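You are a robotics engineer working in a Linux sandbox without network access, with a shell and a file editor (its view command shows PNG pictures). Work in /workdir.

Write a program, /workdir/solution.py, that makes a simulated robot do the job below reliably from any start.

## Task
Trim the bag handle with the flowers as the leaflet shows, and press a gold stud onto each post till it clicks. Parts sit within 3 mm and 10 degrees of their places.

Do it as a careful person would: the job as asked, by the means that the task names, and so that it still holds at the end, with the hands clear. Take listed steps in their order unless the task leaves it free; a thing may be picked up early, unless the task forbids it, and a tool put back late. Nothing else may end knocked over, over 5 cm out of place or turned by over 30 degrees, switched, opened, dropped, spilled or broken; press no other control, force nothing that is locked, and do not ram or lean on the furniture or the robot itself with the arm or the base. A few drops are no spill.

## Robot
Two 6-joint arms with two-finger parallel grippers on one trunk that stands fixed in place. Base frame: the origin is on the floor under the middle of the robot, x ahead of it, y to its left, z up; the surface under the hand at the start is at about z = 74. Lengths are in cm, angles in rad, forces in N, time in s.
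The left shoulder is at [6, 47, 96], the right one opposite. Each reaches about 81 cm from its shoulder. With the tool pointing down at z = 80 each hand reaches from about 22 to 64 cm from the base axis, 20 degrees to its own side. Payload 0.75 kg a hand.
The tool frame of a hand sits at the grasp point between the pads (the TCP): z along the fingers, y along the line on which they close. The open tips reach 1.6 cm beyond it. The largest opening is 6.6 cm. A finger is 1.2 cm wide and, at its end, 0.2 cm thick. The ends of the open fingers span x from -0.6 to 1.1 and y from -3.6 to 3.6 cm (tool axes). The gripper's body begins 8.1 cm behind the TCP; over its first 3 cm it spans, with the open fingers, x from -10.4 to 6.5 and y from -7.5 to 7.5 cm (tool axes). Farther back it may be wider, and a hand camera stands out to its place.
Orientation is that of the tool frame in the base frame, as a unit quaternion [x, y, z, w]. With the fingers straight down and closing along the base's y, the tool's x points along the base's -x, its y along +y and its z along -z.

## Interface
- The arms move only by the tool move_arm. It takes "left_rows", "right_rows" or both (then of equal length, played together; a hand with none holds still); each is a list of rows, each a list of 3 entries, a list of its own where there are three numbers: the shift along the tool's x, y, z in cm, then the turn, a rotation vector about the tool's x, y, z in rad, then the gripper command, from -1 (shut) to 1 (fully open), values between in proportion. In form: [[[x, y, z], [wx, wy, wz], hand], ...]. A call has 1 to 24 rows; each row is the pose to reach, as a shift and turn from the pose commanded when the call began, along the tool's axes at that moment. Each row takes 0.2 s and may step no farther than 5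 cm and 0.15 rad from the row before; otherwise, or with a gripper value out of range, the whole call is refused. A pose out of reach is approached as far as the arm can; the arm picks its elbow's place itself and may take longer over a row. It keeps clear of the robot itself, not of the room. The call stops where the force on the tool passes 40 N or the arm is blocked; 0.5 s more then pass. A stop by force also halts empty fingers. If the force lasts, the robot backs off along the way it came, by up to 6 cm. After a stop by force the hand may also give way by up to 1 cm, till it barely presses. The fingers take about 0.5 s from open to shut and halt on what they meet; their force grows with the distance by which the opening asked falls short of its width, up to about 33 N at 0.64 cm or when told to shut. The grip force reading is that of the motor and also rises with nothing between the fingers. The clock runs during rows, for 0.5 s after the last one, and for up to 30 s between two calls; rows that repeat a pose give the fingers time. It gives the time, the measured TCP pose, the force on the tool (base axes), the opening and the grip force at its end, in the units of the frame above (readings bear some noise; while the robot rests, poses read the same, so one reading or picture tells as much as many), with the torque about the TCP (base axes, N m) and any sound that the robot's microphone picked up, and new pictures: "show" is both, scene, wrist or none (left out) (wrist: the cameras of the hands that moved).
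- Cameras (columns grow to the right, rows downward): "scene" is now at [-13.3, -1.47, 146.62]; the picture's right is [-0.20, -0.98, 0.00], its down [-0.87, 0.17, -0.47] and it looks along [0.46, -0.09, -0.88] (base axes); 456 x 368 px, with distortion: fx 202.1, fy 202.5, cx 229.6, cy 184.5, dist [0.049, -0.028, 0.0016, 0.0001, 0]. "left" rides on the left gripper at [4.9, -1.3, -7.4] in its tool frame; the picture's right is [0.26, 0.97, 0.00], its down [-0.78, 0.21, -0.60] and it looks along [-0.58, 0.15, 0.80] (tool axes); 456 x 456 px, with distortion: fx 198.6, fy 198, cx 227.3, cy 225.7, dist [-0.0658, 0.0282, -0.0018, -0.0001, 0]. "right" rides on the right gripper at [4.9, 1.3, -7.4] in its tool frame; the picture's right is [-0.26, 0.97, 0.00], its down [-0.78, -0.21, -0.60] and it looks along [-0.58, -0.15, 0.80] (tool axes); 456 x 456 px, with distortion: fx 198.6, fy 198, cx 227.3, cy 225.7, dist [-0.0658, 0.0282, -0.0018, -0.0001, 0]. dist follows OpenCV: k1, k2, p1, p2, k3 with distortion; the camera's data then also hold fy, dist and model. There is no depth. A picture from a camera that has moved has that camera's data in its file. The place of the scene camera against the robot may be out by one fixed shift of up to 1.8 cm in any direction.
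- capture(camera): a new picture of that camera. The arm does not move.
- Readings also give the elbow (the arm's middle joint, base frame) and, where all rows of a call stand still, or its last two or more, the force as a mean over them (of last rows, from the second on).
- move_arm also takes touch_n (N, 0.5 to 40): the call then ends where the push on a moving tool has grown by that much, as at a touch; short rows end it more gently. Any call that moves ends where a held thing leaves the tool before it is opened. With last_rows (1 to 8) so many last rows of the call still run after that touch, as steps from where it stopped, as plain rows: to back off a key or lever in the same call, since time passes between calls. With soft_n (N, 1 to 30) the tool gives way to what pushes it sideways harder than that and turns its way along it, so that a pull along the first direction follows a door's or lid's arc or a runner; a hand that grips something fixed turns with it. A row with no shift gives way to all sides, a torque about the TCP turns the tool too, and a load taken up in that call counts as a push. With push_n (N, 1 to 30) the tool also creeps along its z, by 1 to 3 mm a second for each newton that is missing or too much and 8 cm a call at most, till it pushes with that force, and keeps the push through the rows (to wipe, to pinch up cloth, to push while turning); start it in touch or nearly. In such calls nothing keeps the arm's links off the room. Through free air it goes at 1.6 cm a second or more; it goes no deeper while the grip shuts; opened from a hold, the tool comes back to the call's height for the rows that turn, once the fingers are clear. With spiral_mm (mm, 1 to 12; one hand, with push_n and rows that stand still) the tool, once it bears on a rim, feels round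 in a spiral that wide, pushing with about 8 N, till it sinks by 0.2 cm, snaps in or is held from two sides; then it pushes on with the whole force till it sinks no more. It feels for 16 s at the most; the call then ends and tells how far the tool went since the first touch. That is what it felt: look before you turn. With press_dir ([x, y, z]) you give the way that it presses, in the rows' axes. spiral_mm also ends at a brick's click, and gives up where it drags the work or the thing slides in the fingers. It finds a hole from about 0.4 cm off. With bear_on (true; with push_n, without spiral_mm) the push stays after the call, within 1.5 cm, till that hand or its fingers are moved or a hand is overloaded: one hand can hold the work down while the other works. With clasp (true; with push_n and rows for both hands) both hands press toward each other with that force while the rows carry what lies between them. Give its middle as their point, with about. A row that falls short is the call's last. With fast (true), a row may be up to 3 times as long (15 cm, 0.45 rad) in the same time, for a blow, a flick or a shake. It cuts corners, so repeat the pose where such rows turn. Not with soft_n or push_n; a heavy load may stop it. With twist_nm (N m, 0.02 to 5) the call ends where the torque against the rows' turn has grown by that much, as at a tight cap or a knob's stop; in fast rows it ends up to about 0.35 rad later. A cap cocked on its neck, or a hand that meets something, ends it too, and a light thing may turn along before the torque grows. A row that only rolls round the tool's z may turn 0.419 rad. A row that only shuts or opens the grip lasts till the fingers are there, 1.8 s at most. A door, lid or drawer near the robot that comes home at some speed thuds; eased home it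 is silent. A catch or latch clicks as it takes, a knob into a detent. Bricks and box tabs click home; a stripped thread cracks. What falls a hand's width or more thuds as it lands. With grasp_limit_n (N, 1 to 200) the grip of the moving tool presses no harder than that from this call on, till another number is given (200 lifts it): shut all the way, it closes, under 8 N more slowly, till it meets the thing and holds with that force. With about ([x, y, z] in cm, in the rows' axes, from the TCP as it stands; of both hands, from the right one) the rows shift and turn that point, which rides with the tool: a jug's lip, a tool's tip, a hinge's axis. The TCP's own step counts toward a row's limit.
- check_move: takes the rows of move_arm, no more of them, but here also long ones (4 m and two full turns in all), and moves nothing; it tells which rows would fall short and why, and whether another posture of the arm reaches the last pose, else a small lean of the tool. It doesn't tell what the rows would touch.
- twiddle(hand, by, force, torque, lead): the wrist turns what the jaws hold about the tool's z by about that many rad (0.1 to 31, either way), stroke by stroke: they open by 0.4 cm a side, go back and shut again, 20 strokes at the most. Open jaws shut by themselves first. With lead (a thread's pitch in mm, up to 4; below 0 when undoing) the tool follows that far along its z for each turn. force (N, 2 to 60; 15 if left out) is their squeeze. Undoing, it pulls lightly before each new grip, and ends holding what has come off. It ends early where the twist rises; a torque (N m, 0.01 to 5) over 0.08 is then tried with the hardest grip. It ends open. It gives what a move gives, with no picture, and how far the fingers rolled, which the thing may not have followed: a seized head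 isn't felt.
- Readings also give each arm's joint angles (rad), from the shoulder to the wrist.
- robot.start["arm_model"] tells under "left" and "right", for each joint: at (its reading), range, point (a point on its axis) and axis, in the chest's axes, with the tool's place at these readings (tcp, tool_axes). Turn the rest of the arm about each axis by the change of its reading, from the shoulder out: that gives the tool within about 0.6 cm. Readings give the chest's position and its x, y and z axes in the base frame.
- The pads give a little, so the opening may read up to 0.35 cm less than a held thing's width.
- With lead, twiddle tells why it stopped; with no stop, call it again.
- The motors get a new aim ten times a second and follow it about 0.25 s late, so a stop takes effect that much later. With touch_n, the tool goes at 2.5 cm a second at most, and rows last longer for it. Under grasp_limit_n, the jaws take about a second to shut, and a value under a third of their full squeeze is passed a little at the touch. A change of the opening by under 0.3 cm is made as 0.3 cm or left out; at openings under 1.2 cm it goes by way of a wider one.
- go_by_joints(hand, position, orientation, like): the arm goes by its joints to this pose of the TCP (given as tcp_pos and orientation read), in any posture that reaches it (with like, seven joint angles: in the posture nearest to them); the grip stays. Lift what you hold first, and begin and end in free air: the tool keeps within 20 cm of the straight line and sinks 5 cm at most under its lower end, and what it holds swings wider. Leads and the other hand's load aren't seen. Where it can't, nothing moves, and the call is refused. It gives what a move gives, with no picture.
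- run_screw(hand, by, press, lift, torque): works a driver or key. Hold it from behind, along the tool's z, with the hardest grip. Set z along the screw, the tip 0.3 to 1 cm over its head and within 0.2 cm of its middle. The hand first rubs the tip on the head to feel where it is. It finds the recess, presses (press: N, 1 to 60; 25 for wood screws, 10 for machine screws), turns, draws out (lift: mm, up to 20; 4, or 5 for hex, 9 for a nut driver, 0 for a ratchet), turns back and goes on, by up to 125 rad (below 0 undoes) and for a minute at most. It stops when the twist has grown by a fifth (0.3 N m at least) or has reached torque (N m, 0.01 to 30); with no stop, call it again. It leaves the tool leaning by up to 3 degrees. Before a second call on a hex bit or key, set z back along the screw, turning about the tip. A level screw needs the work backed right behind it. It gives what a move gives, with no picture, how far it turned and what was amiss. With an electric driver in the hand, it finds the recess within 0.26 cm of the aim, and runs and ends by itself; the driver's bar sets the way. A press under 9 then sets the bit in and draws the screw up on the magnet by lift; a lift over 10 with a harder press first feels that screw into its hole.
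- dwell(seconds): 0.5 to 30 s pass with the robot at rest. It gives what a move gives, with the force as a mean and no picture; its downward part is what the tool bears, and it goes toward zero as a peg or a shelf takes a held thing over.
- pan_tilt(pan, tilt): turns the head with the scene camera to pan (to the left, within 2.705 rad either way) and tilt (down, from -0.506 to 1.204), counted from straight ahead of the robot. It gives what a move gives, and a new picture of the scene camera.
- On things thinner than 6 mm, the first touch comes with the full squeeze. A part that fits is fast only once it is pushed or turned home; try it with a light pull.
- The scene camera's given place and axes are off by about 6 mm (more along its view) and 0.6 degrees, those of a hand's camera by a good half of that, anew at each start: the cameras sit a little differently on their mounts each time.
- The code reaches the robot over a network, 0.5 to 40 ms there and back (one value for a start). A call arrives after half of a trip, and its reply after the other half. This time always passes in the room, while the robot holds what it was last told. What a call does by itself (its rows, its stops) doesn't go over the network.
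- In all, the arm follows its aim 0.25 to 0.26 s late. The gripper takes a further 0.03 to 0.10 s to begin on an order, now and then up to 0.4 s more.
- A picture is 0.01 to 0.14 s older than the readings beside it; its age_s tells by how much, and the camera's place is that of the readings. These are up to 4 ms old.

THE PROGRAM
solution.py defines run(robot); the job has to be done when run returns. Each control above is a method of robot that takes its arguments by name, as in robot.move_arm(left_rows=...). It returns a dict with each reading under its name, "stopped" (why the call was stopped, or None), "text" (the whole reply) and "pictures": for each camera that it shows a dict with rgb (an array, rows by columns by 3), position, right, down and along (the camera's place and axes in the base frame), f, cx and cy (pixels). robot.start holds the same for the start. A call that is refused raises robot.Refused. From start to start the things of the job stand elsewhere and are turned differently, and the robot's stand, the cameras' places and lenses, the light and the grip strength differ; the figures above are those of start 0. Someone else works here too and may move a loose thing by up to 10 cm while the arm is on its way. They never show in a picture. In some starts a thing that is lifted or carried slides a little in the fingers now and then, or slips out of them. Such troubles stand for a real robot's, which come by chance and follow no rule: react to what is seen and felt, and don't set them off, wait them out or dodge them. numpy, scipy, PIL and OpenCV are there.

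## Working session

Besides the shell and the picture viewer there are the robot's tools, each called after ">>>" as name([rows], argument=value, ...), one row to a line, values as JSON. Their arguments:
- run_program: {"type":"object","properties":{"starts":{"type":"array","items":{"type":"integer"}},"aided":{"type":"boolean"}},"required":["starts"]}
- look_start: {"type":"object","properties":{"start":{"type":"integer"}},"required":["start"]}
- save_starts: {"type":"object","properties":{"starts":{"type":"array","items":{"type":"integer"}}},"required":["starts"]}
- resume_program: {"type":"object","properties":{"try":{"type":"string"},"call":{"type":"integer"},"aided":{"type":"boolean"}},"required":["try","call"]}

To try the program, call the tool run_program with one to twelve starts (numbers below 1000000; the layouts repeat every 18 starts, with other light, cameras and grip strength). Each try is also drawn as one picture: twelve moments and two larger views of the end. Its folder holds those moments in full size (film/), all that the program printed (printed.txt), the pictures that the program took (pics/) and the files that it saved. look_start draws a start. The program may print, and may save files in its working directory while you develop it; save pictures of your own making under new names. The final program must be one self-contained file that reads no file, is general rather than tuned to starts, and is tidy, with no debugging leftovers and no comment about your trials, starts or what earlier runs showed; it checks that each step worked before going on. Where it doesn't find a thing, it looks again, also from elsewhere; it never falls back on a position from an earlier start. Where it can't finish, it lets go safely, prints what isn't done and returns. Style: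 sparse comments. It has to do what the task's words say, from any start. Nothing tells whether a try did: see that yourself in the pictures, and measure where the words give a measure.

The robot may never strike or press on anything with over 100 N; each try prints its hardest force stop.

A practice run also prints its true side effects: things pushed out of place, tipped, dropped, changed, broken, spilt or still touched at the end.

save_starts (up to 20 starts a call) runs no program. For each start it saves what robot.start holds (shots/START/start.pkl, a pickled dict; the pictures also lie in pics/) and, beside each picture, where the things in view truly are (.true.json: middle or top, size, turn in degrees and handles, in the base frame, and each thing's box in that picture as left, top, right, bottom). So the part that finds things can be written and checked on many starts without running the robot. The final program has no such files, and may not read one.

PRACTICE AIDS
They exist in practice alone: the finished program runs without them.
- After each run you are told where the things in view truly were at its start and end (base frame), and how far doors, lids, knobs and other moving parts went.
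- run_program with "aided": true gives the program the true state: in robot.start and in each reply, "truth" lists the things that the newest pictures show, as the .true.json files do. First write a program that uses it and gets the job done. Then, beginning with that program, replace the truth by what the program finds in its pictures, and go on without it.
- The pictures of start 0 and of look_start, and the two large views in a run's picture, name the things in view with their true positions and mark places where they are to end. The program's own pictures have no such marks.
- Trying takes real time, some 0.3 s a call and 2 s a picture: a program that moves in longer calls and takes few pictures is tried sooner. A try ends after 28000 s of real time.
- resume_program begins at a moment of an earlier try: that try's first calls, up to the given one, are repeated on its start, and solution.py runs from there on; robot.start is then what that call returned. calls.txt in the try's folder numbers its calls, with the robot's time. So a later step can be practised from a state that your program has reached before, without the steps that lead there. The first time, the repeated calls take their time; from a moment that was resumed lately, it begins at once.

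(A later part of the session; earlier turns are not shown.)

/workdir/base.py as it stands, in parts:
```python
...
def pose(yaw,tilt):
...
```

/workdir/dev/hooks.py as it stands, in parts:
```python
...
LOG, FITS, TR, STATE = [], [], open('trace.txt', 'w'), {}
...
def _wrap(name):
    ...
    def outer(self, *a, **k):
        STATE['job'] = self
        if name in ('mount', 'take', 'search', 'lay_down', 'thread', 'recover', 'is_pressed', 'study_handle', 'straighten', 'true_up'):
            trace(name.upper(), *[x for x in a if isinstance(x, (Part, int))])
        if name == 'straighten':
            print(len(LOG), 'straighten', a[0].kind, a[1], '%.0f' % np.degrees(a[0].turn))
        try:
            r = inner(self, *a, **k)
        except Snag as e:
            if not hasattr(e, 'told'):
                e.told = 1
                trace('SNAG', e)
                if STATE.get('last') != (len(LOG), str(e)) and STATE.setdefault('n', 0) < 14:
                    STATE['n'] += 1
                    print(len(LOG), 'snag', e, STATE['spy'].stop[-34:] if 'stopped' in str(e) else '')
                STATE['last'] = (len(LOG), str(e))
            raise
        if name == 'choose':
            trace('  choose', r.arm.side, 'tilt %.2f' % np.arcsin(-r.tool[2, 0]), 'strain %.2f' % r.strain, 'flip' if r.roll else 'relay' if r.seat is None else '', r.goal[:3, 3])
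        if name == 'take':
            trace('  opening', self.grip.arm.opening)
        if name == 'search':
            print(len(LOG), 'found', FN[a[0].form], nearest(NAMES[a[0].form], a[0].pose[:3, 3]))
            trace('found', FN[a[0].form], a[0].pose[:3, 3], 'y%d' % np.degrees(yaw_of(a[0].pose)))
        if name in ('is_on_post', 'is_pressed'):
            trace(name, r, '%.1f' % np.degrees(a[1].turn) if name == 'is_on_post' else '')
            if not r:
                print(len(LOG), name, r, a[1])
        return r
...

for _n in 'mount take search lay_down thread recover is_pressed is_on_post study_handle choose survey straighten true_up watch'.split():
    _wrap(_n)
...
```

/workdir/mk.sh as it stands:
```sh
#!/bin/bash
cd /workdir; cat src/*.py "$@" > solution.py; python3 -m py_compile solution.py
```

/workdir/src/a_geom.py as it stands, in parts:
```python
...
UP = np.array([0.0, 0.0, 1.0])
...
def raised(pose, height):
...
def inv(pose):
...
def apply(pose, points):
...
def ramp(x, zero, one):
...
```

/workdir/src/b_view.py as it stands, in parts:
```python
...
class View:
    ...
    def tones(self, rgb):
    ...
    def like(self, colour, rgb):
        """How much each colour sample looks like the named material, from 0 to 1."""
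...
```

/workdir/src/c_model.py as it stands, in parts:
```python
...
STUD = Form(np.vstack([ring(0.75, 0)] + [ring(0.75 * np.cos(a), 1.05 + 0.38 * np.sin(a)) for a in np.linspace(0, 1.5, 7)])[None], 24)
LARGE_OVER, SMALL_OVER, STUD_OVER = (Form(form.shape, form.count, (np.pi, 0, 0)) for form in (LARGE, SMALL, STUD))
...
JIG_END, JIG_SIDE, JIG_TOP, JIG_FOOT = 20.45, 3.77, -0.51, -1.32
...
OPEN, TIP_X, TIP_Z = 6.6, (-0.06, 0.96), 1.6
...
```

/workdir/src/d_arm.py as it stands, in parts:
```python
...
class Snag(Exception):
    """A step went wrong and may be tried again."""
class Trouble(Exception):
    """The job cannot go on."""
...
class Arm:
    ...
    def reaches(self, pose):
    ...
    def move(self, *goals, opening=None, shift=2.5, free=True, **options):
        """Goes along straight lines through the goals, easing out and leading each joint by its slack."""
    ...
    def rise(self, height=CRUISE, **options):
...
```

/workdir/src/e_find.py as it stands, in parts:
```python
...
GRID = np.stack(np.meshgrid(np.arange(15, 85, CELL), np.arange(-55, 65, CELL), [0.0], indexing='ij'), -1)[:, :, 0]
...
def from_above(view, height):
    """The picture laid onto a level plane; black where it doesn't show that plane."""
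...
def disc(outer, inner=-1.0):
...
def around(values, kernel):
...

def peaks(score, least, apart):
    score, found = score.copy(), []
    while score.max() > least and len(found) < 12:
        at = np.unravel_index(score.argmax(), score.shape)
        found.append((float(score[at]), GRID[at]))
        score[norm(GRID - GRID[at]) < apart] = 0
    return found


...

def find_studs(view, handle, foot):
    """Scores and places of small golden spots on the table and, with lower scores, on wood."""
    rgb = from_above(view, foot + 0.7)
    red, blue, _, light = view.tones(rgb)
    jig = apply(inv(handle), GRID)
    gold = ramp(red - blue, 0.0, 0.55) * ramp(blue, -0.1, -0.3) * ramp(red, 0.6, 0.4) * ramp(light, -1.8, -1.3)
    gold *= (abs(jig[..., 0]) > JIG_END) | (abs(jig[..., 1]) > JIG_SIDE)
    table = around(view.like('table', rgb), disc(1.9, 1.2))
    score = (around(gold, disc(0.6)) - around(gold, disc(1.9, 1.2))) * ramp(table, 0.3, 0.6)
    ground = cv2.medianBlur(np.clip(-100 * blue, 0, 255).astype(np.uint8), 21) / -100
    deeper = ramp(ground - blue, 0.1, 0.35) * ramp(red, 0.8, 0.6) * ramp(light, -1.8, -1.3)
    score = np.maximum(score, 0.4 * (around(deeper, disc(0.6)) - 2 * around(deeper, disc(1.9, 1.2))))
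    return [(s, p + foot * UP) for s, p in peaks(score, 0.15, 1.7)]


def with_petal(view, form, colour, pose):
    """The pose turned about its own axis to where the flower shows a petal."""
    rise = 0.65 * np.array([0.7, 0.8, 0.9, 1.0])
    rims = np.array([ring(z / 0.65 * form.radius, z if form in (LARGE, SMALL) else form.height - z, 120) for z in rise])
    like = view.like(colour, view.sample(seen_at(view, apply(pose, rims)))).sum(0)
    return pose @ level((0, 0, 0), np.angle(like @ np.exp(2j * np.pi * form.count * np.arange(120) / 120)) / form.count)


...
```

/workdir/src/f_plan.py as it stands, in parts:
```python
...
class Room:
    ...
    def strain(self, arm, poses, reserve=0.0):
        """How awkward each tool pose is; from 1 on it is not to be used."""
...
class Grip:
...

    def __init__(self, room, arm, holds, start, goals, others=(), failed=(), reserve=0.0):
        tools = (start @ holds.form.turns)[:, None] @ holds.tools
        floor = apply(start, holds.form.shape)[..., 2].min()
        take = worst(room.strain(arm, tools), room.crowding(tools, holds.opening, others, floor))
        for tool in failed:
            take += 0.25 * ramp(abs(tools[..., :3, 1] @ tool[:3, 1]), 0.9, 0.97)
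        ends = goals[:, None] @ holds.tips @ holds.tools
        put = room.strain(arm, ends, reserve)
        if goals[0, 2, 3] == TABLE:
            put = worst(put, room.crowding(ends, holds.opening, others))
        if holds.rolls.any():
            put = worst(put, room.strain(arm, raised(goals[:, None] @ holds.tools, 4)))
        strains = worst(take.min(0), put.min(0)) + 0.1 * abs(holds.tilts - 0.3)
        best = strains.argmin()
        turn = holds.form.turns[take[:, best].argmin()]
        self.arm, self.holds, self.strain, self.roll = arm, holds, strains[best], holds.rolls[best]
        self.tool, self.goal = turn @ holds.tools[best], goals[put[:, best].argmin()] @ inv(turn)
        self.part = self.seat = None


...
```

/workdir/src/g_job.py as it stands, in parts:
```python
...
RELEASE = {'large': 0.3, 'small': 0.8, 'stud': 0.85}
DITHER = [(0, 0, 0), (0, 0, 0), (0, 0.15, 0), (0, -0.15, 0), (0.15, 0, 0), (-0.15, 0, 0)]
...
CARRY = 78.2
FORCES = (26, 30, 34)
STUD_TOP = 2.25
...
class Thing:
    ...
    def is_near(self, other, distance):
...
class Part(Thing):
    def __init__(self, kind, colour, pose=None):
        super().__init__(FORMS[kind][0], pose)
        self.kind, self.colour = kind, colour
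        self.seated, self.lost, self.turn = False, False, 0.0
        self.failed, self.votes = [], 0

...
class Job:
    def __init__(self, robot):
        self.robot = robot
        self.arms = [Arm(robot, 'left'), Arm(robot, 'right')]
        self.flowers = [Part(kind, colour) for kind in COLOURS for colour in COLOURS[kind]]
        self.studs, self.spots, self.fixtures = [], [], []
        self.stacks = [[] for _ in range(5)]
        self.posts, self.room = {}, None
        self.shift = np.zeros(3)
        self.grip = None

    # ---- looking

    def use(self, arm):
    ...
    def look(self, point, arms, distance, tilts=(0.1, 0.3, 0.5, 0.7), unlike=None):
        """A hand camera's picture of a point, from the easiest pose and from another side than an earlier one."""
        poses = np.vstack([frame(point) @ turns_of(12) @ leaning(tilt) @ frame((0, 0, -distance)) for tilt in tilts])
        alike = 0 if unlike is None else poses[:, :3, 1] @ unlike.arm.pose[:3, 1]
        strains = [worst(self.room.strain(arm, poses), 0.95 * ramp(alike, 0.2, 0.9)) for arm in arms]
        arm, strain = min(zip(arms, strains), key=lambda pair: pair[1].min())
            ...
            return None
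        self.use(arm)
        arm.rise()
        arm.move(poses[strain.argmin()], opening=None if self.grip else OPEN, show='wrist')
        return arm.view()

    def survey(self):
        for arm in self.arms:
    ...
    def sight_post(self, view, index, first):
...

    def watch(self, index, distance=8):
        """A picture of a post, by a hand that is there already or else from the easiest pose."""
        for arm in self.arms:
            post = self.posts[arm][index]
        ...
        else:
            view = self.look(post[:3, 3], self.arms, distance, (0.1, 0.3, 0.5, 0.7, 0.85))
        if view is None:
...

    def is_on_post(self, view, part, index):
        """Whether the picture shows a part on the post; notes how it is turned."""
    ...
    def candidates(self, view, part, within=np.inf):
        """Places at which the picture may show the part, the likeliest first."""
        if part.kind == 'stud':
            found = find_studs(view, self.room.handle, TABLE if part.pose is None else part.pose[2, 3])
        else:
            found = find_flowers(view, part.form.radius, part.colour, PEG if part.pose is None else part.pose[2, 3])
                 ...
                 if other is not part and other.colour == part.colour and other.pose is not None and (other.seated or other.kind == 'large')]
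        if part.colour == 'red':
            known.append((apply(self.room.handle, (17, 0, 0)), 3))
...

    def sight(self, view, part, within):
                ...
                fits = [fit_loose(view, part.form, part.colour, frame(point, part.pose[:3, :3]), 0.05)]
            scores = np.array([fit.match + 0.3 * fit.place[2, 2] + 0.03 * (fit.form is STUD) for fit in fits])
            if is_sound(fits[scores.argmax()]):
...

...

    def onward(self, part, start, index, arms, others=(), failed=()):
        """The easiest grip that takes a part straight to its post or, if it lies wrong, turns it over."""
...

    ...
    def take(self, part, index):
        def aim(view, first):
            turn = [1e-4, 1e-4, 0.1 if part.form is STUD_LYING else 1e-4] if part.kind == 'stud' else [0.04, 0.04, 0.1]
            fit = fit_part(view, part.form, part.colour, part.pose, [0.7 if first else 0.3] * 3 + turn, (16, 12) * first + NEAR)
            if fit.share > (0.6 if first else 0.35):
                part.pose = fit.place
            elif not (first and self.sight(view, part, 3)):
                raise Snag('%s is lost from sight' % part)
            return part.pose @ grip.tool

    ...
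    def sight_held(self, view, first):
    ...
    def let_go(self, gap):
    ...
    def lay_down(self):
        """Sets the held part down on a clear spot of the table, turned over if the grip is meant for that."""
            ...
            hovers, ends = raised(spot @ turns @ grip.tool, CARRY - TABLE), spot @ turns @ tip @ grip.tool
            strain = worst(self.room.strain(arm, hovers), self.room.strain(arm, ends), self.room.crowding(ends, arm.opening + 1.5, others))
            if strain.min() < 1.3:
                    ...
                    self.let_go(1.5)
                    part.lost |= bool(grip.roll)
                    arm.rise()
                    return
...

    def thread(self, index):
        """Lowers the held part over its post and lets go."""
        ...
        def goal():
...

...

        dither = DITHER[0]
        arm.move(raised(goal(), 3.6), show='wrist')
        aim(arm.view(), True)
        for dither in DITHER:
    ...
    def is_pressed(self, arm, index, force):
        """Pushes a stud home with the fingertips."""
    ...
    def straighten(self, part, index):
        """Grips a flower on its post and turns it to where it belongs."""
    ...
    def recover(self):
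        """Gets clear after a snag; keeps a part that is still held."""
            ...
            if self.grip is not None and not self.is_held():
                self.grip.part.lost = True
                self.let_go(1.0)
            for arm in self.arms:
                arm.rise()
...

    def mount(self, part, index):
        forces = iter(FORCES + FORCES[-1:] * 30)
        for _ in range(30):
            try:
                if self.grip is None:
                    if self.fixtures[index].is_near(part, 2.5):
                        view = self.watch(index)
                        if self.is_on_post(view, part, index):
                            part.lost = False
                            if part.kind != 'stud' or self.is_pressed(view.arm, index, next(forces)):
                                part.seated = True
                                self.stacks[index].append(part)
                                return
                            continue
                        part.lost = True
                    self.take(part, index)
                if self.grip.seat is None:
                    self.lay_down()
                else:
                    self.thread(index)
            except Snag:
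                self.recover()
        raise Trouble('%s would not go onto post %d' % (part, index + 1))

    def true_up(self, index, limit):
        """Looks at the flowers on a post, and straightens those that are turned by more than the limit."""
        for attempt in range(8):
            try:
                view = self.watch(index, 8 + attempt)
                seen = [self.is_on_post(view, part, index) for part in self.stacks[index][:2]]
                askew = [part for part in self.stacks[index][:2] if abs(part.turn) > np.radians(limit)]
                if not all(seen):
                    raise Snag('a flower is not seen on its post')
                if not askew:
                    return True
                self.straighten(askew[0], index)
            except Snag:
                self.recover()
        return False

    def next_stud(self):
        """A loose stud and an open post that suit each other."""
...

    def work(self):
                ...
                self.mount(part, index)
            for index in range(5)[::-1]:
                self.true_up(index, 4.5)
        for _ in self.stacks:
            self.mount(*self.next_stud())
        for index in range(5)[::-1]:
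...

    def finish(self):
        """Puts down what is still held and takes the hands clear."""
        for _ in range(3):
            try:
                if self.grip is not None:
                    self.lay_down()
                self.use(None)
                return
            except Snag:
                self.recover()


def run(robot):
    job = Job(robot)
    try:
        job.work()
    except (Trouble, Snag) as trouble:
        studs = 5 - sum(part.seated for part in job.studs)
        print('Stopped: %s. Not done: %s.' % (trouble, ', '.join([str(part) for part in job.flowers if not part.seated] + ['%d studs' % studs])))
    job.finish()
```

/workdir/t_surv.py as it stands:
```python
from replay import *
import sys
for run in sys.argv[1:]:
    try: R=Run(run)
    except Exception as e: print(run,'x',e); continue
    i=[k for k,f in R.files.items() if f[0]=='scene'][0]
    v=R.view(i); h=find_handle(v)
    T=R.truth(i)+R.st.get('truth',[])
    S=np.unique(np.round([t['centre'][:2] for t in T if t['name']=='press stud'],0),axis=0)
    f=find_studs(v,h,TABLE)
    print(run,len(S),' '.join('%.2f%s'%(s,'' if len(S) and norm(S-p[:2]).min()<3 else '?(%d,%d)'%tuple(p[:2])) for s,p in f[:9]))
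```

```bash
cd /workdir; cp -r src src_v4; python3 - <<'E'
import re
def sub(f,a,b,n=1):
    s=open(f).read(); assert s.count(a)>=1,(f,a); open(f,'w').write(s.replace(a,b) if n==0 else s.replace(a,b,n))
f='src/e_find.py'
s=open(f).read()
i=s.index('def find_studs'); j=s.index('def with_petal')
s=s[:i]+'''def find_studs(view, handle, foot, on_wood):
    """Scores and places of small golden spots on the table and, if asked, of glinting deep yellow ones on wood."""
    rgb = from_above(view, foot + 0.7)
    red, blue, _, light = view.tones(rgb)
    beside = (abs(apply(inv(handle), GRID))[..., :2] - (JIG_END, JIG_SIDE)).max(-1)
    lit = ramp(light, -1.8, -1.3)
    gold = lit * ramp(red - blue, 0.0, 0.55) * ramp(blue, -0.1, -0.3) * ramp(red, 0.6, 0.4) * (beside > 0)
    table = around(view.like('table', rgb), disc(1.9, 1.2))
    score = (around(gold, disc(0.6)) - around(gold, disc(1.9, 1.2))) * ramp(table, 0.3, 0.6)
    if on_wood:
        ground, jig = local_median(blue, 21), (beside < 1) & (lit > 0.5) & (blue < -0.3) & (abs(red - 0.4) < 0.3)
        ground[beside < 1] = np.median(blue[jig]) if jig.any() else 0
        deeper = lit * ramp(red, 0.8, 0.6) * ramp(ground - blue, 0.1, 0.35)
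        glint = around(ramp(light - local_median(light, 9), 0.1, 0.4) * ramp(blue, 0.05, -0.15), disc(0.7))
        score = np.maximum(score, 0.5 * (around(deeper, disc(0.7)) - around(deeper, disc(1.9, 1.2))) * ramp(glint, 0, 0.1))
    return [(s, p + foot * UP) for s, p in peaks(score, 0.15, 1.7)]


'''+s[j:]
s=s.replace('''def peaks(''','''def local_median(tones, size):
    return cv2.medianBlur(np.clip(100 * tones + 200, 0, 255).astype(np.uint8), size) / 100 - 2


def peaks(''')
s=s.replace('len(found) < 12','len(found) < 16')
open(f,'w').write(s)
f='src/f_plan.py'
sub(f,', others=(), failed=(), reserve=0.0):',', others=(), failed=()):')
sub(f,'room.strain(arm, ends, reserve)','room.strain(arm, ends)')
f='src/g_job.py'
sub(f,'FORCES = (26, 30, 34)','FORCES = (28, 32, 36)')
sub(f,'''        self.seated, self.lost, self.turn = False, False, 0.0
        self.failed, self.votes = [], 0''','''        self.seated = self.lost = self.may_be_over = False
        self.failed, self.votes, self.turn = [], 0, 0.0''')
sub(f,'''        self.grip = None

''','''        self.grip, self.shaken = None, False

''')
sub(f,'''    def watch(self, index, distance=8):
        """A picture of a post, by a hand that is there already or else from the easiest pose."""
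        for arm in self.arms:''','''    def watch(self, index, unlike=None):
        """A picture of a post, by a hand that is there already or else from the easiest pose."""
        for arm in self.arms:''')
sub(f,'''self.look(post[:3, 3], self.arms, distance, (0.1, 0.3, 0.5, 0.7, 0.85))''','''self.look(post[:3, 3], self.arms, 8, (0.1, 0.3, 0.5, 0.7, 0.85), unlike)''')
sub(f,'''TABLE if part.pose is None else part.pose[2, 3])
        else''','''TABLE if part.pose is None else part.pose[2, 3], part.pose is not None)
        else''')
sub(f,'''        if part.colour == 'red':''','''        if part.kind == 'stud':
            known += [(other.pose[:3, 3], other.form.radius) for other in self.flowers if other.seated and other.colour == 'yellow']
        if part.colour == 'red':''')
sub(f,'''            scores = np.array([fit.match + 0.3 * fit.place[2, 2] + 0.03 * (fit.form is STUD) for fit in fits])''','''            bias = {STUD: 0.03, STUD_OVER: 0 if part.may_be_over else -0.4}
            scores = np.array([fit.match + 0.3 * fit.place[2, 2] + bias.get(fit.form, 0) for fit in fits])''')
sub(f,'''        self.use(arm)
        arm.rise()
        arm.move(stands[np.argmin(self.room.strain(arm, stands) + (0, 0.15, 0.3))], opening=OPEN, show='wrist')
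''','''        self.use(arm)
        arm.rise()
        part.failed.append(part.pose @ grip.tool)
        arm.move(stands[np.argmin(self.room.strain(arm, stands) + (0, 0.15, 0.3))], opening=OPEN, show='wrist')
        part.failed.pop()
''')
sub(f,'''                    part.lost |= bool(grip.roll)
''','''                    part.lost = part.may_be_over = part.lost or bool(grip.roll)
''')
sub(f,'''        def aim(view, first):
            self.sight_held(view, first)
            self.sight_post(view, index, first)
            if not arm.reaches(raised(goal(), RELEASE[part.kind] + 0.2)):
                grip.seat = None
                raise Snag('post %d is out of reach with this grip' % (index + 1))
            return goal()
''','''        def check_reach():
            if not all(arm.reaches(raised(goal(), height)) for height in (RELEASE[part.kind], 3.6)):
                grip.seat = None
                raise Snag('post %d is out of reach with this grip' % (index + 1))

        def aim(view, first):
            self.sight_held(view, first)
            self.sight_post(view, index, first)
            check_reach()
            return goal()
''')
sub(f,'''        dither = DITHER[0]
        arm.move(raised''','''        dither = DITHER[0]
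        check_reach()
        arm.move(raised''')
sub(f,'''                self.grip.part.lost = True
                self.let_go(1.0)''','''                self.grip.part.lost = True
                self.shaken |= any(self.grip.part.is_near(post, 12) for post in self.fixtures[:5])
                self.let_go(1.0)''')
s=open(f).read()
i=s.index('    def mount(self'); j=s.index('    def next_stud')
s=s[:i]+'''    def mount(self, part, index):
        """Gets a part onto its post from wherever it is, and sees or hears that it sits."""
        forces = iter(FORCES + FORCES[-1:] * TRIES)
        for _ in range(TRIES):
            try:
                if self.grip is None:
                    if self.fixtures[index].is_near(part, 2.5):
                        view = self.watch(index)
                        part.lost = not self.is_on_post(view, part, index)
                        if not (part.lost or self.shaken):
                            if part.kind != 'stud' or self.is_pressed(view.arm, index, next(forces)):
                                part.seated = True
                                self.stacks[index].append(part)
                                return
                            continue
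                    if self.shaken:
                        self.shaken = False
                        self.true_up(np.inf)
                        continue
                    self.take(part, index)
                if self.grip.seat is None:
                    self.lay_down()
                else:
                    self.thread(index)
            except Snag:
                self.recover()
        raise Trouble('%s would not go onto post %d' % (part, index + 1))

    def is_put_right(self, index, limit):
        """Looks at the flowers on a post; puts back one that is off it, and straightens one turned by more than the limit."""
        stack, view, misses = self.stacks[index], None, 0
        for _ in range(10):
            try:
                view = self.watch(index, view if misses else None)
                gone = [part for part in stack[:2] if not self.is_on_post(view, part, index)]
                askew = [part for part in stack[:2] if abs(part.turn) > np.radians(limit)]
                misses = misses + 1 if gone else 0
                if misses > 2 and gone == stack[-len(gone):]:
                    for part in gone:
                        stack.remove(part)
                        part.seated, part.lost, part.turn = False, True, 0.0
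                    for part in gone:
                        self.mount(part, index)
                elif gone:
                    raise Snag('a flower is not seen on its post')
                elif askew:
                    self.straighten(askew[0], index)
                else:
                    return True
            except Snag:
                self.recover()
        return False

    def true_up(self, limit):
        """Gives the posts whose flowers could not be put right."""
        return [index for index in range(5)[::-1] if self.stacks[index] and not self.is_put_right(index, limit)]

'''+s[j:]
s=s.replace('''            for index in range(5)[::-1]:
                self.true_up(index, 4.5)
''','''            self.true_up(4.5)
''').replace('''        for index in range(5)[::-1]:
            if not self.true_up(index, 7):
                print('Not done: the flowers on post %d are not straight.' % (index + 1))
''','''        for index in self.true_up(6.5):
            print('Not done: the flowers on post %d do not sit right.' % (index + 1))
''').replace('''FORCES = (28''','''TRIES = 30
FORCES = (28''')
open(f,'w').write(s)
f='dev/hooks.py'
sub(f,"'straighten', 'true_up'):","'straighten', 'is_put_right'):")
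sub(f,"straighten true_up watch","straighten is_put_right watch")
E
grep -n "unlike" src/g_job.py
```

```text
69:    def look(self, point, arms, distance, tilts=(0.1, 0.3, 0.5, 0.7), unlike=None):
72:        alike = 0 if unlike is None else poses[:, :3, 1] @ unlike.arm.pose[:3, 1]
135:    def watch(self, index, unlike=None):
144:            view = self.look(post[:3, 3], self.arms, 8, (0.1, 0.3, 0.5, 0.7, 0.85), unlike)
```

```bash
cd /workdir; cat > ed.py <<'E'
def sub(f,a,b):
    f=f if '/' in f else 'src/'+f+'.py'
    s=open(f).read(); assert s.count(a)==1,(f,a,s.count(a)); open(f,'w').write(s.replace(a,b))
def span(f,a,b,new):
    f=f if '/' in f else 'src/'+f+'.py'
    s=open(f).read(); i=s.index(a); j=s.index(b,i) if b else len(s); open(f,'w').write(s[:i]+new+s[j:])
E
python3 - <<'E'
from ed import *
sub('g_job','''                if self.grip is None:
                    if self.fixtures[index].is_near(part, 2.5):
                        view = self.watch(index)
                        part.lost = not self.is_on_post(view, part, index)
                        if not (part.lost or self.shaken):
''','''                if self.grip is None:
                    if self.shaken:
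                        self.shaken = False
                        self.true_up(np.inf)
                    if self.fixtures[index].is_near(part, 2.5):
                        view = self.watch(index)
                        part.lost = not self.is_on_post(view, part, index)
                        if not part.lost:
''')
sub('g_job','''                    if self.shaken:
                        self.shaken = False
                        self.true_up(np.inf)
                        continue
''','')
sub('g_job','''any(self.grip.part.is_near(post, 12) for post in self.fixtures[:5])''','''abs((inv(self.room.handle) @ self.grip.arm.pose)[1, 3]) < 9''')
span('g_job','    def finish(self)',None,'''    def finish(self):
        """Puts down what is still held and takes the hands clear."""
        for attempt in range(5):
            try:
                if self.grip is not None and attempt < 3:
                    self.lay_down()
                elif self.grip is not None:
                    self.let_go(1.5)
                self.use(None)
                return
            except Snag:
                self.recover()


def run(robot):
    job = Job(robot)
    try:
        job.work()
    except (Trouble, Snag, ValueError) as trouble:
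        left = [str(part) for part in job.flowers if not part.seated] + ['%d studs' % (5 - sum(part.seated for part in job.studs))]
        print('Stopped: %s. Not done: %s.' % (trouble, ', '.join(left)))
    finally:
        job.finish()
''')
sub('dev/hooks.py','''            print(len(LOG), 'straighten',''','''            print(len(LOG), 'straighten',''')
E
sed -i 's/find_studs(v,h,TABLE)/find_studs(v,h,TABLE,False)/' t_surv.py; python3 t_surv.py 019_start0 019_start3 019_start4 019_start9 021_start13 021_start5 022_start6 023_start0 022_start10 022_start14 021_start2; ./mk.sh dev/hooks.py
```

```text
019_start0 5 0.41 0.38 0.32 0.30 0.27 0.17?(59,-17)
019_start3 5 0.73 0.72 0.58 0.51 0.49 0.18?(55,-48)
019_start4 5 0.32 0.32 0.30?(56,-28) 0.26 0.25 0.24 0.17 0.16?(56,-25)
019_start9 5 0.66 0.58 0.48 0.40 0.37 0.26?(65,26) 0.26?(57,-12) 0.23?(65,-12) 0.16?(58,-45)
021_start13 5 0.78 0.45 0.44 0.44 0.28 0.26?(52,31) 0.23?(52,-7)
021_start5 5 0.60 0.46 0.35 0.32 0.23?(52,-23) 0.21 0.19?(52,16)
022_start6 5 0.57 0.35 0.34 0.30 0.28 0.22?(52,22) 0.17?(52,-16)
023_start0 5 0.49 0.36 0.33 0.30 0.20 0.16?(59,-17)
022_start10 4 0.52 0.41 0.39 0.39?(51,2) 0.36
022_start14 5 0.49 0.36 0.31 0.29 0.25
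021_start2 5 0.49 0.30 0.27 0.25 0.16
```

```bash
cd /workdir; python3 - <<'E'
from ed import *
sub('e_find','* (beside > 0)','* (beside > (0 if on_wood else 1))')
E
python3 t_surv.py 019_start0 019_start3 019_start4 019_start9 021_start13 021_start5 022_start6 023_start0 022_start10 022_start14 021_start2 019_start7; ./mk.sh dev/hooks.py
```

```text
019_start0 5 0.41 0.38 0.32 0.30 0.27
019_start3 5 0.73 0.72 0.58 0.51 0.49 0.18?(55,-48)
019_start4 5 0.32 0.32 0.26 0.25 0.24
019_start9 5 0.66 0.58 0.48 0.40 0.37 0.16?(58,-45)
021_start13 5 0.78 0.45 0.44 0.44 0.28
021_start5 5 0.60 0.46 0.37 0.32 0.21
022_start6 5 0.57 0.35 0.34 0.30 0.25
023_start0 5 0.49 0.36 0.33 0.30 0.20
022_start10 4 0.52 0.41 0.39?(51,2) 0.39 0.36
022_start14 5 0.49 0.36 0.32 0.31 0.29
021_start2 5 0.49 0.30 0.27 0.25 0.16
019_start7 4 0.69 0.57 0.51 0.38?(46,28) 0.35
```

>>> run_program(starts=[1,2,3,5,6,7], aided=true)

```text
start 1: the program ran to its end; ended at 3147 s after 1259 calls; force stops 0; side effects: wj large rack tipped; wj large rack on the floor; picture: runs/024_start1/film.png
truly, at the start (base frame, cm): large flower middle [35.5, 22.6, 75.8], turned -33.0 degrees; large flower middle [27.1, 25.7, 75.8], turned -84.0 degrees; large flower middle [36.4, 14.6, 75.8], turned -16.0 degrees; large flower middle [28.9, 9.8, 75.8], turned -50.0 degrees; large flower middle [28.0, 17.7, 75.8], turned -67.0 degrees; small flower middle [34.4, -28.9, 75.8], turned -76.0 degrees; small flower middle [40.8, -32.6, 75.8], turned -25.0 degrees; small flower middle [34.7, -22.4, 75.8], turned -93.0 degrees; small flower middle [41.2, -26.0, 75.8], turned -42.0 degrees; small flower middle [34.0, -35.5, 75.8], turned -59.0 degrees; press stud middle [32.6, -8.9, 74.7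], turned -154.0 degrees; press stud middle [37.8, -11.6, 74.7], turned 28.0 degrees; press stud middle [24.4, -14.7, 74.7], turned 167.0 degrees; press stud middle [23.5, 2.2, 74.7], turned -49.0 degrees; press stud middle [27.5, -2.3, 74.7], turned 72.0 degrees; letter e stamp middle [43.6, -53.7, 76.0], turned -90.0 degrees
truly, at the end (base frame, cm): large flower middle [55.4, 29.2, 74.8], turned -94.0 degrees; large flower middle [50.5, 26.5, 74.8], turned -93.0 degrees; large flower middle [45.6, 23.7, 74.8], turned -156.0 degrees; large flower middle [40.7, 21.1, 74.8], turned -141.0 degrees; large flower middle [35.8, 18.3, 74.8], turned -133.0 degrees; small flower middle [55.5, 29.1, 75.1], turned -74.0 degrees; small flower middle [50.5, 26.4, 75.1], turned -75.0 degrees; small flower middle [45.6, 23.7, 75.1], turned -156.0 degrees; small flower middle [40.8, 21.0, 75.1], turned -52.0 degrees; small flower middle [35.9, 18.3, 75.1], turned -51.0 degrees; press stud middle [50.5, 26.4, 76.0], turned -180.0 degrees; press stud middle [50.5, 1.5, 75.7], turned 18.0 degrees; press stud middle [50.6, -3.0, 75.7], turned 90.0 degrees; press stud middle [50.6, -0.7, 75.7], turned 24.0 degrees; press stud middle [55.4, 29.1, 75.8], turned 105.0 degrees; small peg board middle [37.1, -30.8, 75.0], turned -91.0 degrees
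62 snag the right arm was stopped ): the held thing left the tool; t
70 found LARGE T(41.2 5.6 74.0 y0 t0)
79 snag the right arm was stopped ): the held thing left the tool; t
87 found LARGE T(41.6 4.7 74.0 y-63 t0)
226 snag the right arm was stopped ): the held thing left the tool; t
237 found SMALL_OVER T(41.1 -26.1 75.4 y-42 t0)
243 snag something is in the way 
257 found SMALL_OVER T(41.1 -26.1 75.4 y-42 t0)
263 snag something is in the way 
277 found SMALL_OVER T(41.1 -26.1 75.4 y-42 t0)
284 snag something is in the way 
298 found SMALL_OVER T(41.1 -26.1 75.4 y-42 t0)
321 found SMALL T(34.8 -1.8 74.0 y-52 t0)
324 snag the small red flower has moved 
327 found SMALL T(34.8 -1.8 74.0 y-52 t0)
380 straighten large 4 5
391 straighten small 2 -7
401 straighten large 2 5
418 snag a gold stud is lost from sight 
431 found STUD T(27.5 -2.3 74.0 y72 t0)
477 is_pressed False 1
479 is_on_post False a gold stud
486 found STUD T(37.8 -11.6 74.0 y28 t0)
537 snag a gold stud missed its post 
551 found STUD T(40.9 4.2 74.0 y58 t0)
596 snag a gold stud missed its post 
609 found STUD T(41.3 4.5 74.0 y48 t0)
631 snag the handle is lost from sight 
671 snag a gold stud missed its post 
685 found STUD T(41.2 5.5 74.0 y42 t0)
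736 snag a gold stud missed its post 
749 found STUD T(41.3 4.2 74.0 y28 t0)
798 snag a gold stud missed its post 
812 found STUD T(41.4 4.8 74.0 y16 t0)
862 not clear
873 found STUD T(39.2 1.3 74.0 y21 t0)
947 not clear
948 not clear
949 not clear
960 found STUD T(35.0 2.5 74.0 y12 t0)
983 is_on_post False a gold stud
994 found STUD T(31.7 0.0 74.0 y-46 t0)
1011 is_on_post False a gold stud
1066 found STUD T(24.4 -14.7 74.0 y167 t0)
1085 is_on_post False a gold stud
1094 found STUD_LYING T(41.7 11.4 75.1 y124 t0)
1102 found STUD_LYING T(41.7 11.4 75.1 y124 t0)
1112 found STUD_LYING T(41.7 11.4 75.1 y124 t0)
1125 found STUD T(41.7 11.4 75.1 y124 t0)
1178 not clear
1179 not clear
1180 not clear
1181 not clear
1182 not clear
1183 not clear
1194 found STUD T(35.5 -1.4 75.7 y82 t0)
1200 found STUD T(35.5 -1.4 75.7 y82 t0)
1246 not clear
1247 not clear
1248 not clear
1249 not clear
1250 not clear
1251 not clear
1252 not clear
1253 not clear
1254 not clear
1255 not clear
Stopped: a gold stud would not go onto post 2. Not done: 4 studs.
END ? 27 19! ? ? | ? -13 -21! ? ? | ? -0.3 -0.3 ? ?
seated 11 calls 1259 cpu 358

start 2: the program ran to its end; ended at 962 s after 422 calls; force stops 0; side effects: none; picture: runs/024_start2/film.png
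truly, at the start (base frame, cm): large flower middle [47.8, 35.8, 75.8], turned -30.0 degrees; large flower middle [39.3, 38.5, 75.8], turned -81.0 degrees; large flower middle [49.0, 27.9, 75.8], turned -13.0 degrees; large flower middle [41.8, 22.7, 75.8], turned -47.0 degrees; large flower middle [40.5, 30.6, 75.8], turned -64.0 degrees; small flower middle [43.6, -18.4, 75.8], turned -75.0 degrees; small flower middle [50.2, -21.8, 75.8], turned -24.0 degrees; small flower middle [43.8, -11.8, 75.8], turned -92.0 degrees; small flower middle [50.4, -15.3, 75.8], turned -41.0 degrees; small flower middle [43.4, -24.9, 75.8], turned -58.0 degrees; press stud middle [41.0, -6.0, 74.7], turned -38.0 degrees; press stud middle [33.5, 34.1, 74.7], turned -9.0 degrees; press stud middle [36.9, -0.4, 74.7], turned -110.0 degrees; press stud middle [42.2, 14.0, 74.7], turned -170.0 degrees; press stud middle [49.4, 0.0, 74.7], turned -7.0 degrees; large peg board middle [44.5, 31.2, 75.0], turned -81.0 degrees
truly, at the end (base frame, cm): large flower middle [59.4, 18.3, 75.8], turned -30.0 degrees; large flower middle [59.4, 12.7, 75.8], turned -149.0 degrees; large flower middle [59.4, 7.1, 75.8], turned 26.0 degrees; large flower middle [59.5, 1.5, 75.8], turned -90.0 degrees; large flower middle [59.5, -4.2, 75.8], turned -89.0 degrees; small flower middle [59.5, 18.2, 76.1], turned -18.0 degrees; small flower middle [59.5, 12.7, 76.1], turned -19.0 degrees; press stud middle [59.4, 18.3, 76.8], turned 54.0 degrees; press stud middle [59.5, 12.7, 76.8], turned -124.0 degrees; large peg board middle [44.2, 31.6, 75.0], turned -81.0 degrees; letter c stamp middle [47.4, -43.7, 76.0], turned -90.0 degrees; letter a stamp middle [47.4, -48.9, 76.0], turned -90.0 degrees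; letter m stamp middle [47.4, -54.1, 76.0], turned -90.0 degrees; letter e stamp middle [53.6, -43.7, 76.0], turned -90.0 degrees; heart stamp middle [53.6, -48.9, 76.0], turned -90.0 degrees; type board middle [50.5, -51.5, 74.3], turned -90.0 degrees
184 snag the small yellow flower is lost from sight 
187 found SMALL T(34.3 -6.7 74.0 y-2 t0)
194 snag the small yellow flower is lost from sight 
198 found SMALL T(34.3 -6.7 74.0 y-2 t0)
382 is_pressed False 3
END 0 1 -4 0 1 | 0 -1 -1 2 2 | 0.8 0.8 0.8 0.8 0.8
seated 15 calls 422 cpu 124

start 3: the program ran to its end; ended at 2021 s after 853 calls; force stops 1, the hardest at 47 N; side effects: none; picture: runs/024_start3/film.png
truly, at the start (base frame, cm): large flower middle [48.7, 36.3, 75.8], turned -37.0 degrees; large flower middle [40.6, 40.1, 75.8], turned -88.0 degrees; large flower middle [48.9, 28.3, 75.8], turned -20.0 degrees; large flower middle [41.1, 24.1, 75.8], turned -54.0 degrees; large flower middle [40.8, 32.1, 75.8], turned -71.0 degrees; small flower middle [43.3, -8.8, 75.8], turned -88.0 degrees; small flower middle [48.9, -13.6, 75.8], turned -37.0 degrees; small flower middle [44.9, -2.4, 75.8], turned -105.0 degrees; small flower middle [50.5, -7.2, 75.8], turned -54.0 degrees; small flower middle [41.6, -15.2, 75.8], turned -71.0 degrees; press stud middle [35.7, 51.8, 74.7], turned 16.0 degrees; press stud middle [34.9, 20.8, 74.7], turned 18.0 degrees; press stud middle [47.2, 5.0, 74.7], turned 19.0 degrees; press stud middle [36.0, -24.3, 74.7], turned -42.0 degrees; press stud middle [33.7, 32.8, 74.7], turned -49.0 degrees; large peg board middle [44.8, 32.2, 75.0], turned -88.0 degrees
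truly, at the end (base frame, cm): large flower middle [59.4, 23.0, 75.8], turned -89.0 degrees; large flower middle [59.4, 17.4, 75.8], turned -149.0 degrees; large flower middle [59.4, 11.9, 75.8], turned -30.0 degrees; large flower middle [59.4, 6.3, 75.8], turned -88.0 degrees; large flower middle [59.4, 0.6, 75.8], turned -32.0 degrees; small flower middle [59.4, 22.9, 76.1], turned -89.0 degrees; small flower middle [59.5, 17.4, 76.1], turned -23.0 degrees; press stud middle [59.4, 23.1, 76.8], turned -122.0 degrees; press stud middle [59.4, 17.5, 76.8], turned 113.0 degrees; letter c stamp middle [47.4, -38.7, 76.0], turned -90.0 degrees; large peg board middle [44.7, 32.2, 75.0], turned -88.0 degrees; letter a stamp middle [47.4, -43.9, 76.0], turned -90.0 degrees; letter m stamp middle [47.4, -49.1, 76.0], turned -90.0 degrees; letter e stamp middle [53.6, -38.7, 76.0], turned -90.0 degrees; type board middle [50.5, -46.5, 74.3], turned -90.0 degrees; heart stamp middle [53.6, -43.9, 76.0], turned -90.0 degrees
132 snag the left arm was stopped : the held thing left the tool; th
139 found SMALL T(45.6 -8.1 74.6 y-96 t0)
284 is_on_post False a gold stud
293 found STUD T(47.2 5.0 74.0 y19 t0)
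344 snag a gold stud missed its post 
355 found STUD T(48.8 15.0 74.0 y52 t0)
405 snag a gold stud missed its post 
416 found STUD T(49.1 15.2 74.0 y54 t0)
466 snag a gold stud missed its post 
477 found STUD T(49.5 15.0 74.0 y39 t0)
518 snag a gold stud missed its post 
528 found STUD T(49.3 14.5 74.0 y55 t0)
578 snag a gold stud missed its post 
589 found STUD T(49.1 15.4 74.0 y52 t0)
600 snag the left arm was stopped : the force on the tool passed its
607 found STUD T(48.8 14.9 74.0 y48 t0)
661 snag a gold stud is not in the fingers 
679 is_pressed False 1
723 snag a gold stud has moved 
739 found STUD_LYING T(62.9 11.9 74.8 y72 t90)
773 found STUD T(35.4 0.9 74.0 y-152 t0)
837 is_pressed False 4
END 1 1 0 2 -2 | 1 -5 -3 6 -4 | 0.8 0.8 0.8 0.8 0.8
seated 15 calls 853 cpu 243

start 5: the program ran to its end; ended at 855 s after 376 calls; force stops 0; side effects: none; picture: runs/024_start5/film.png
truly, at the start (base frame, cm): large flower middle [37.0, 22.9, 75.8], turned -48.0 degrees; large flower middle [29.7, 28.1, 75.8], turned -99.0 degrees; large flower middle [35.9, 15.0, 75.8], turned -31.0 degrees; large flower middle [27.4, 12.3, 75.8], turned -65.0 degrees; large flower middle [28.5, 20.2, 75.8], turned -82.0 degrees; small flower middle [31.5, -21.6, 75.8], turned -73.0 degrees; small flower middle [38.2, -24.8, 75.8], turned -22.0 degrees; small flower middle [31.5, -15.0, 75.8], turned -90.0 degrees; small flower middle [38.1, -18.3, 75.8], turned -39.0 degrees; small flower middle [31.5, -28.2, 75.8], turned -56.0 degrees; press stud middle [25.5, -18.7, 74.7], turned -41.0 degrees; press stud middle [33.4, 35.5, 74.7], turned -82.0 degrees; press stud middle [29.9, -5.2, 74.7], turned 2.0 degrees; press stud middle [41.5, -4.2,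 74.7], turned -94.0 degrees; press stud middle [44.4, -13.2, 74.7], turned 62.0 degrees; small peg board middle [34.8, -21.5, 75.0], turned -90.0 degrees
truly, at the end (base frame, cm): large flower middle [49.5, 8.2, 75.8], turned -30.0 degrees; large flower middle [49.5, 2.6, 75.8], turned -31.0 degrees; large flower middle [49.5, -3.0, 75.8], turned -93.0 degrees; large flower middle [49.5, -8.6, 75.8], turned -150.0 degrees; large flower middle [49.5, -14.2, 75.8], turned 150.0 degrees; small flower middle [49.6, 8.2, 76.1], turned -18.0 degrees; small flower middle [49.6, 2.7, 76.1], turned 53.0 degrees; small flower middle [49.5, -3.1, 76.1], turned -93.0 degrees; press stud middle [49.6, 8.3, 76.8], turned -32.0 degrees; press stud middle [49.5, 2.7, 76.8], turned 34.0 degrees; press stud middle [49.5, -2.9, 76.8], turned -110.0 degrees; letter c stamp middle [37.4, -53.7, 76.0], turned -90.0 degrees; small peg board middle [34.7, -21.6, 75.0], turned -90.0 degrees; letter e stamp middle [43.6, -53.7, 76.0], turned -90.0 degrees; large peg board middle [32.4, 19.8, 75.0], turned -99.0 degrees; letter a stamp middle [37.4, -58.9, 76.0], turned -90.0 degrees
331 is_pressed False 3
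339 is_pressed False 3
END 0 -1 -3 0 0 | 0 -1 -3 -4 0 | 0.8 0.8 0.8 0.8 0.8
seated 15 calls 376 cpu 120

start 6: the program ran to its end; ended at 815 s after 357 calls; force stops 0; side effects: none; picture: runs/024_start6/film.png
truly, at the start (base frame, cm): large flower middle [40.9, 24.8, 75.8], turned -46.0 degrees; large flower middle [33.4, 29.8, 75.8], turned -97.0 degrees; large flower middle [39.9, 16.9, 75.8], turned -29.0 degrees; large flower middle [31.4, 13.9, 75.8], turned -63.0 degrees; large flower middle [32.4, 21.8, 75.8], turned -80.0 degrees; small flower middle [28.9, -18.9, 75.8], turned -76.0 degrees; small flower middle [35.3, -22.6, 75.8], turned -25.0 degrees; small flower middle [29.3, -12.3, 75.8], turned -93.0 degrees; small flower middle [35.7, -16.0, 75.8], turned -42.0 degrees; small flower middle [28.5, -25.5, 75.8], turned -59.0 degrees; press stud middle [36.2, 0.7, 74.7], turned -49.0 degrees; press stud middle [26.6, -32.9, 74.7], turned -140.0 degrees; press stud middle [32.1, 1.5, 74.7], turned 95.0 degrees; press stud middle [29.4, 6.6, 74.7], turned 16.0 degrees; press stud middle [44.7, 2.8, 74.7], turned 84.0 degrees; small peg board middle [32.2, -19.0, 75.0], turned -93.0 degrees
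truly, at the end (base frame, cm): large flower middle [49.5, 13.1, 75.8], turned -31.0 degrees; large flower middle [49.5, 7.5, 75.8], turned -149.0 degrees; large flower middle [49.5, 2.0, 75.8], turned -30.0 degrees; large flower middle [49.5, -3.7, 75.8], turned -90.0 degrees; large flower middle [49.6, -9.3, 75.8], turned -150.0 degrees; small flower middle [49.6, 13.0, 76.1], turned -89.0 degrees; small flower middle [49.6, 7.6, 76.1], turned 53.0 degrees; small flower middle [49.6, 1.9, 76.1], turned -91.0 degrees; small flower middle [49.5, -3.7, 76.1], turned -90.0 degrees; press stud middle [49.6, 13.1, 76.8], turned -22.0 degrees; press stud middle [49.6, 7.5, 76.8], turned 108.0 degrees; press stud middle [49.6, -3.7, 76.8], turned -14.0 degrees; press stud middle [49.6, 1.9, 76.8], turned 34.0 degrees; letter c stamp middle [37.4, -48.7, 76.0], turned -90.0 degrees; letter e stamp middle [43.6, -48.7, 76.0], turned -90.0 degrees; letter a stamp middle [37.4, -53.9, 76.0], turned -90.0 degrees
321 is_pressed False 3
END -1 1 0 0 0 | 1 -1 -1 0 -2 | 0.8 0.8 0.8 0.8 0.8
seated 15 calls 357 cpu 117

start 7: the program ran to its end; ended at 1627 s after 657 calls; force stops 1, the hardest at 58 N; side effects: none; picture: runs/024_start7/film.png
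truly, at the start (base frame, cm): large flower middle [36.8, 25.8, 75.8], turned -34.0 degrees; large flower middle [28.5, 29.0, 75.8], turned -85.0 degrees; large flower middle [37.6, 17.8, 75.8], turned -17.0 degrees; large flower middle [30.0, 13.1, 75.8], turned -51.0 degrees; large flower middle [29.2, 21.0, 75.8], turned -68.0 degrees; small flower middle [33.9, -18.4, 75.8], turned -66.0 degrees; small flower middle [40.9, -20.8, 75.8], turned -15.0 degrees; small flower middle [33.0, -11.9, 75.8], turned -83.0 degrees; small flower middle [40.1, -14.3, 75.8], turned -32.0 degrees; small flower middle [34.8, -24.9, 75.8], turned -49.0 degrees; press stud middle [29.2, -36.2, 74.7], turned -168.0 degrees; press stud middle [37.7, -2.2, 74.7], turned 51.0 degrees; press stud middle [22.5, -19.2, 74.7], turned -7.0 degrees; press stud middle [24.0, 3.3, 74.7], turned -126.0 degrees; large peg board middle [33.2, 21.4, 75.0], turned -85.0 degrees; small peg board middle [37.2, -17.9, 75.0], turned -83.0 degrees
truly, at the end (base frame, cm): large flower middle [48.8, 13.3, 76.0], turned -29.0 degrees; large flower middle [48.9, 7.6, 76.0], turned -31.0 degrees; large flower middle [49.0, 2.1, 76.0], turned 32.0 degrees; large flower middle [49.1, -3.5, 76.0], turned -75.0 degrees; large flower middle [49.2, -9.1, 76.0], turned -89.0 degrees; small flower middle [48.9, 13.3, 76.3], turned -19.0 degrees; small flower middle [49.0, 7.7, 76.3], turned 59.0 degrees; small flower middle [49.0, 2.0, 76.3], turned -87.0 degrees; small flower middle [39.9, -15.8, 75.3], turned -75.0 degrees; press stud middle [49.0, 7.7, 77.0], turned -69.0 degrees; press stud middle [49.1, 2.1, 77.0], turned 40.0 degrees; press stud middle [48.9, 13.3, 77.0], turned -136.0 degrees;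 letter c stamp middle [37.4, -48.7, 76.0], turned -90.0 degrees; letter e stamp middle [43.6, -48.7, 76.0], turned -90.0 degrees; letter a stamp middle [37.4, -53.9, 76.0], turned -90.0 degrees; large peg board middle [33.1, 21.5, 75.0], turned -84.0 degrees
242 snag something is in the way 
253 found STUD T(24.0 3.3 74.0 y-126 t0)
263 snag something is in the way 
274 found STUD T(24.0 3.3 74.0 y-126 t0)
281 snag something is in the way 
292 found STUD T(24.0 3.3 74.0 y-126 t0)
298 snag something is in the way 
309 found STUD T(24.0 3.3 74.0 y-126 t0)
316 snag something is in the way 
327 found STUD T(24.0 3.3 74.0 y-126 t0)
333 snag something is in the way 
344 found STUD T(24.0 3.3 74.0 y-126 t0)
360 is_on_post False a gold stud
366 found STUD_LYING T(43.8 11.0 73.8 y132 t90)
393 found STUD T(39.7 3.4 74.0 y-143 t0)
417 is_pressed False 0
470 is_pressed False 2
491 snag the right arm was stopped ): the force on the tool passed it
500 found STUD T(22.6 -19.9 74.0 y-8 t0)
559 snag a gold stud missed its post 
561 not clear
562 not clear
563 not clear
564 not clear
565 not clear
580 found STUD T(27.1 -3.5 74.0 y-8 t0)
627 is_on_post False the small pink flower
629 is_on_post False the small pink flower
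631 is_on_post False the small pink flower
633 is_on_post False the small pink flower
635 is_on_post False the small pink flower
637 is_on_post False the small pink flower
639 is_on_post False the small pink flower
641 is_on_post False the small pink flower
643 is_on_post False the small pink flower
645 is_on_post False the small pink flower
647 straighten small 1 10
653 snag the left arm was stopped : the held thing left the tool; th
Not done: the flowers on post 4 do not sit right.
END 1 -1 2 15 1 | -1 5 3 ? 2 | 1.0 1.0 1.0 1.0 1.0
seated 15 calls 657 cpu 188
```

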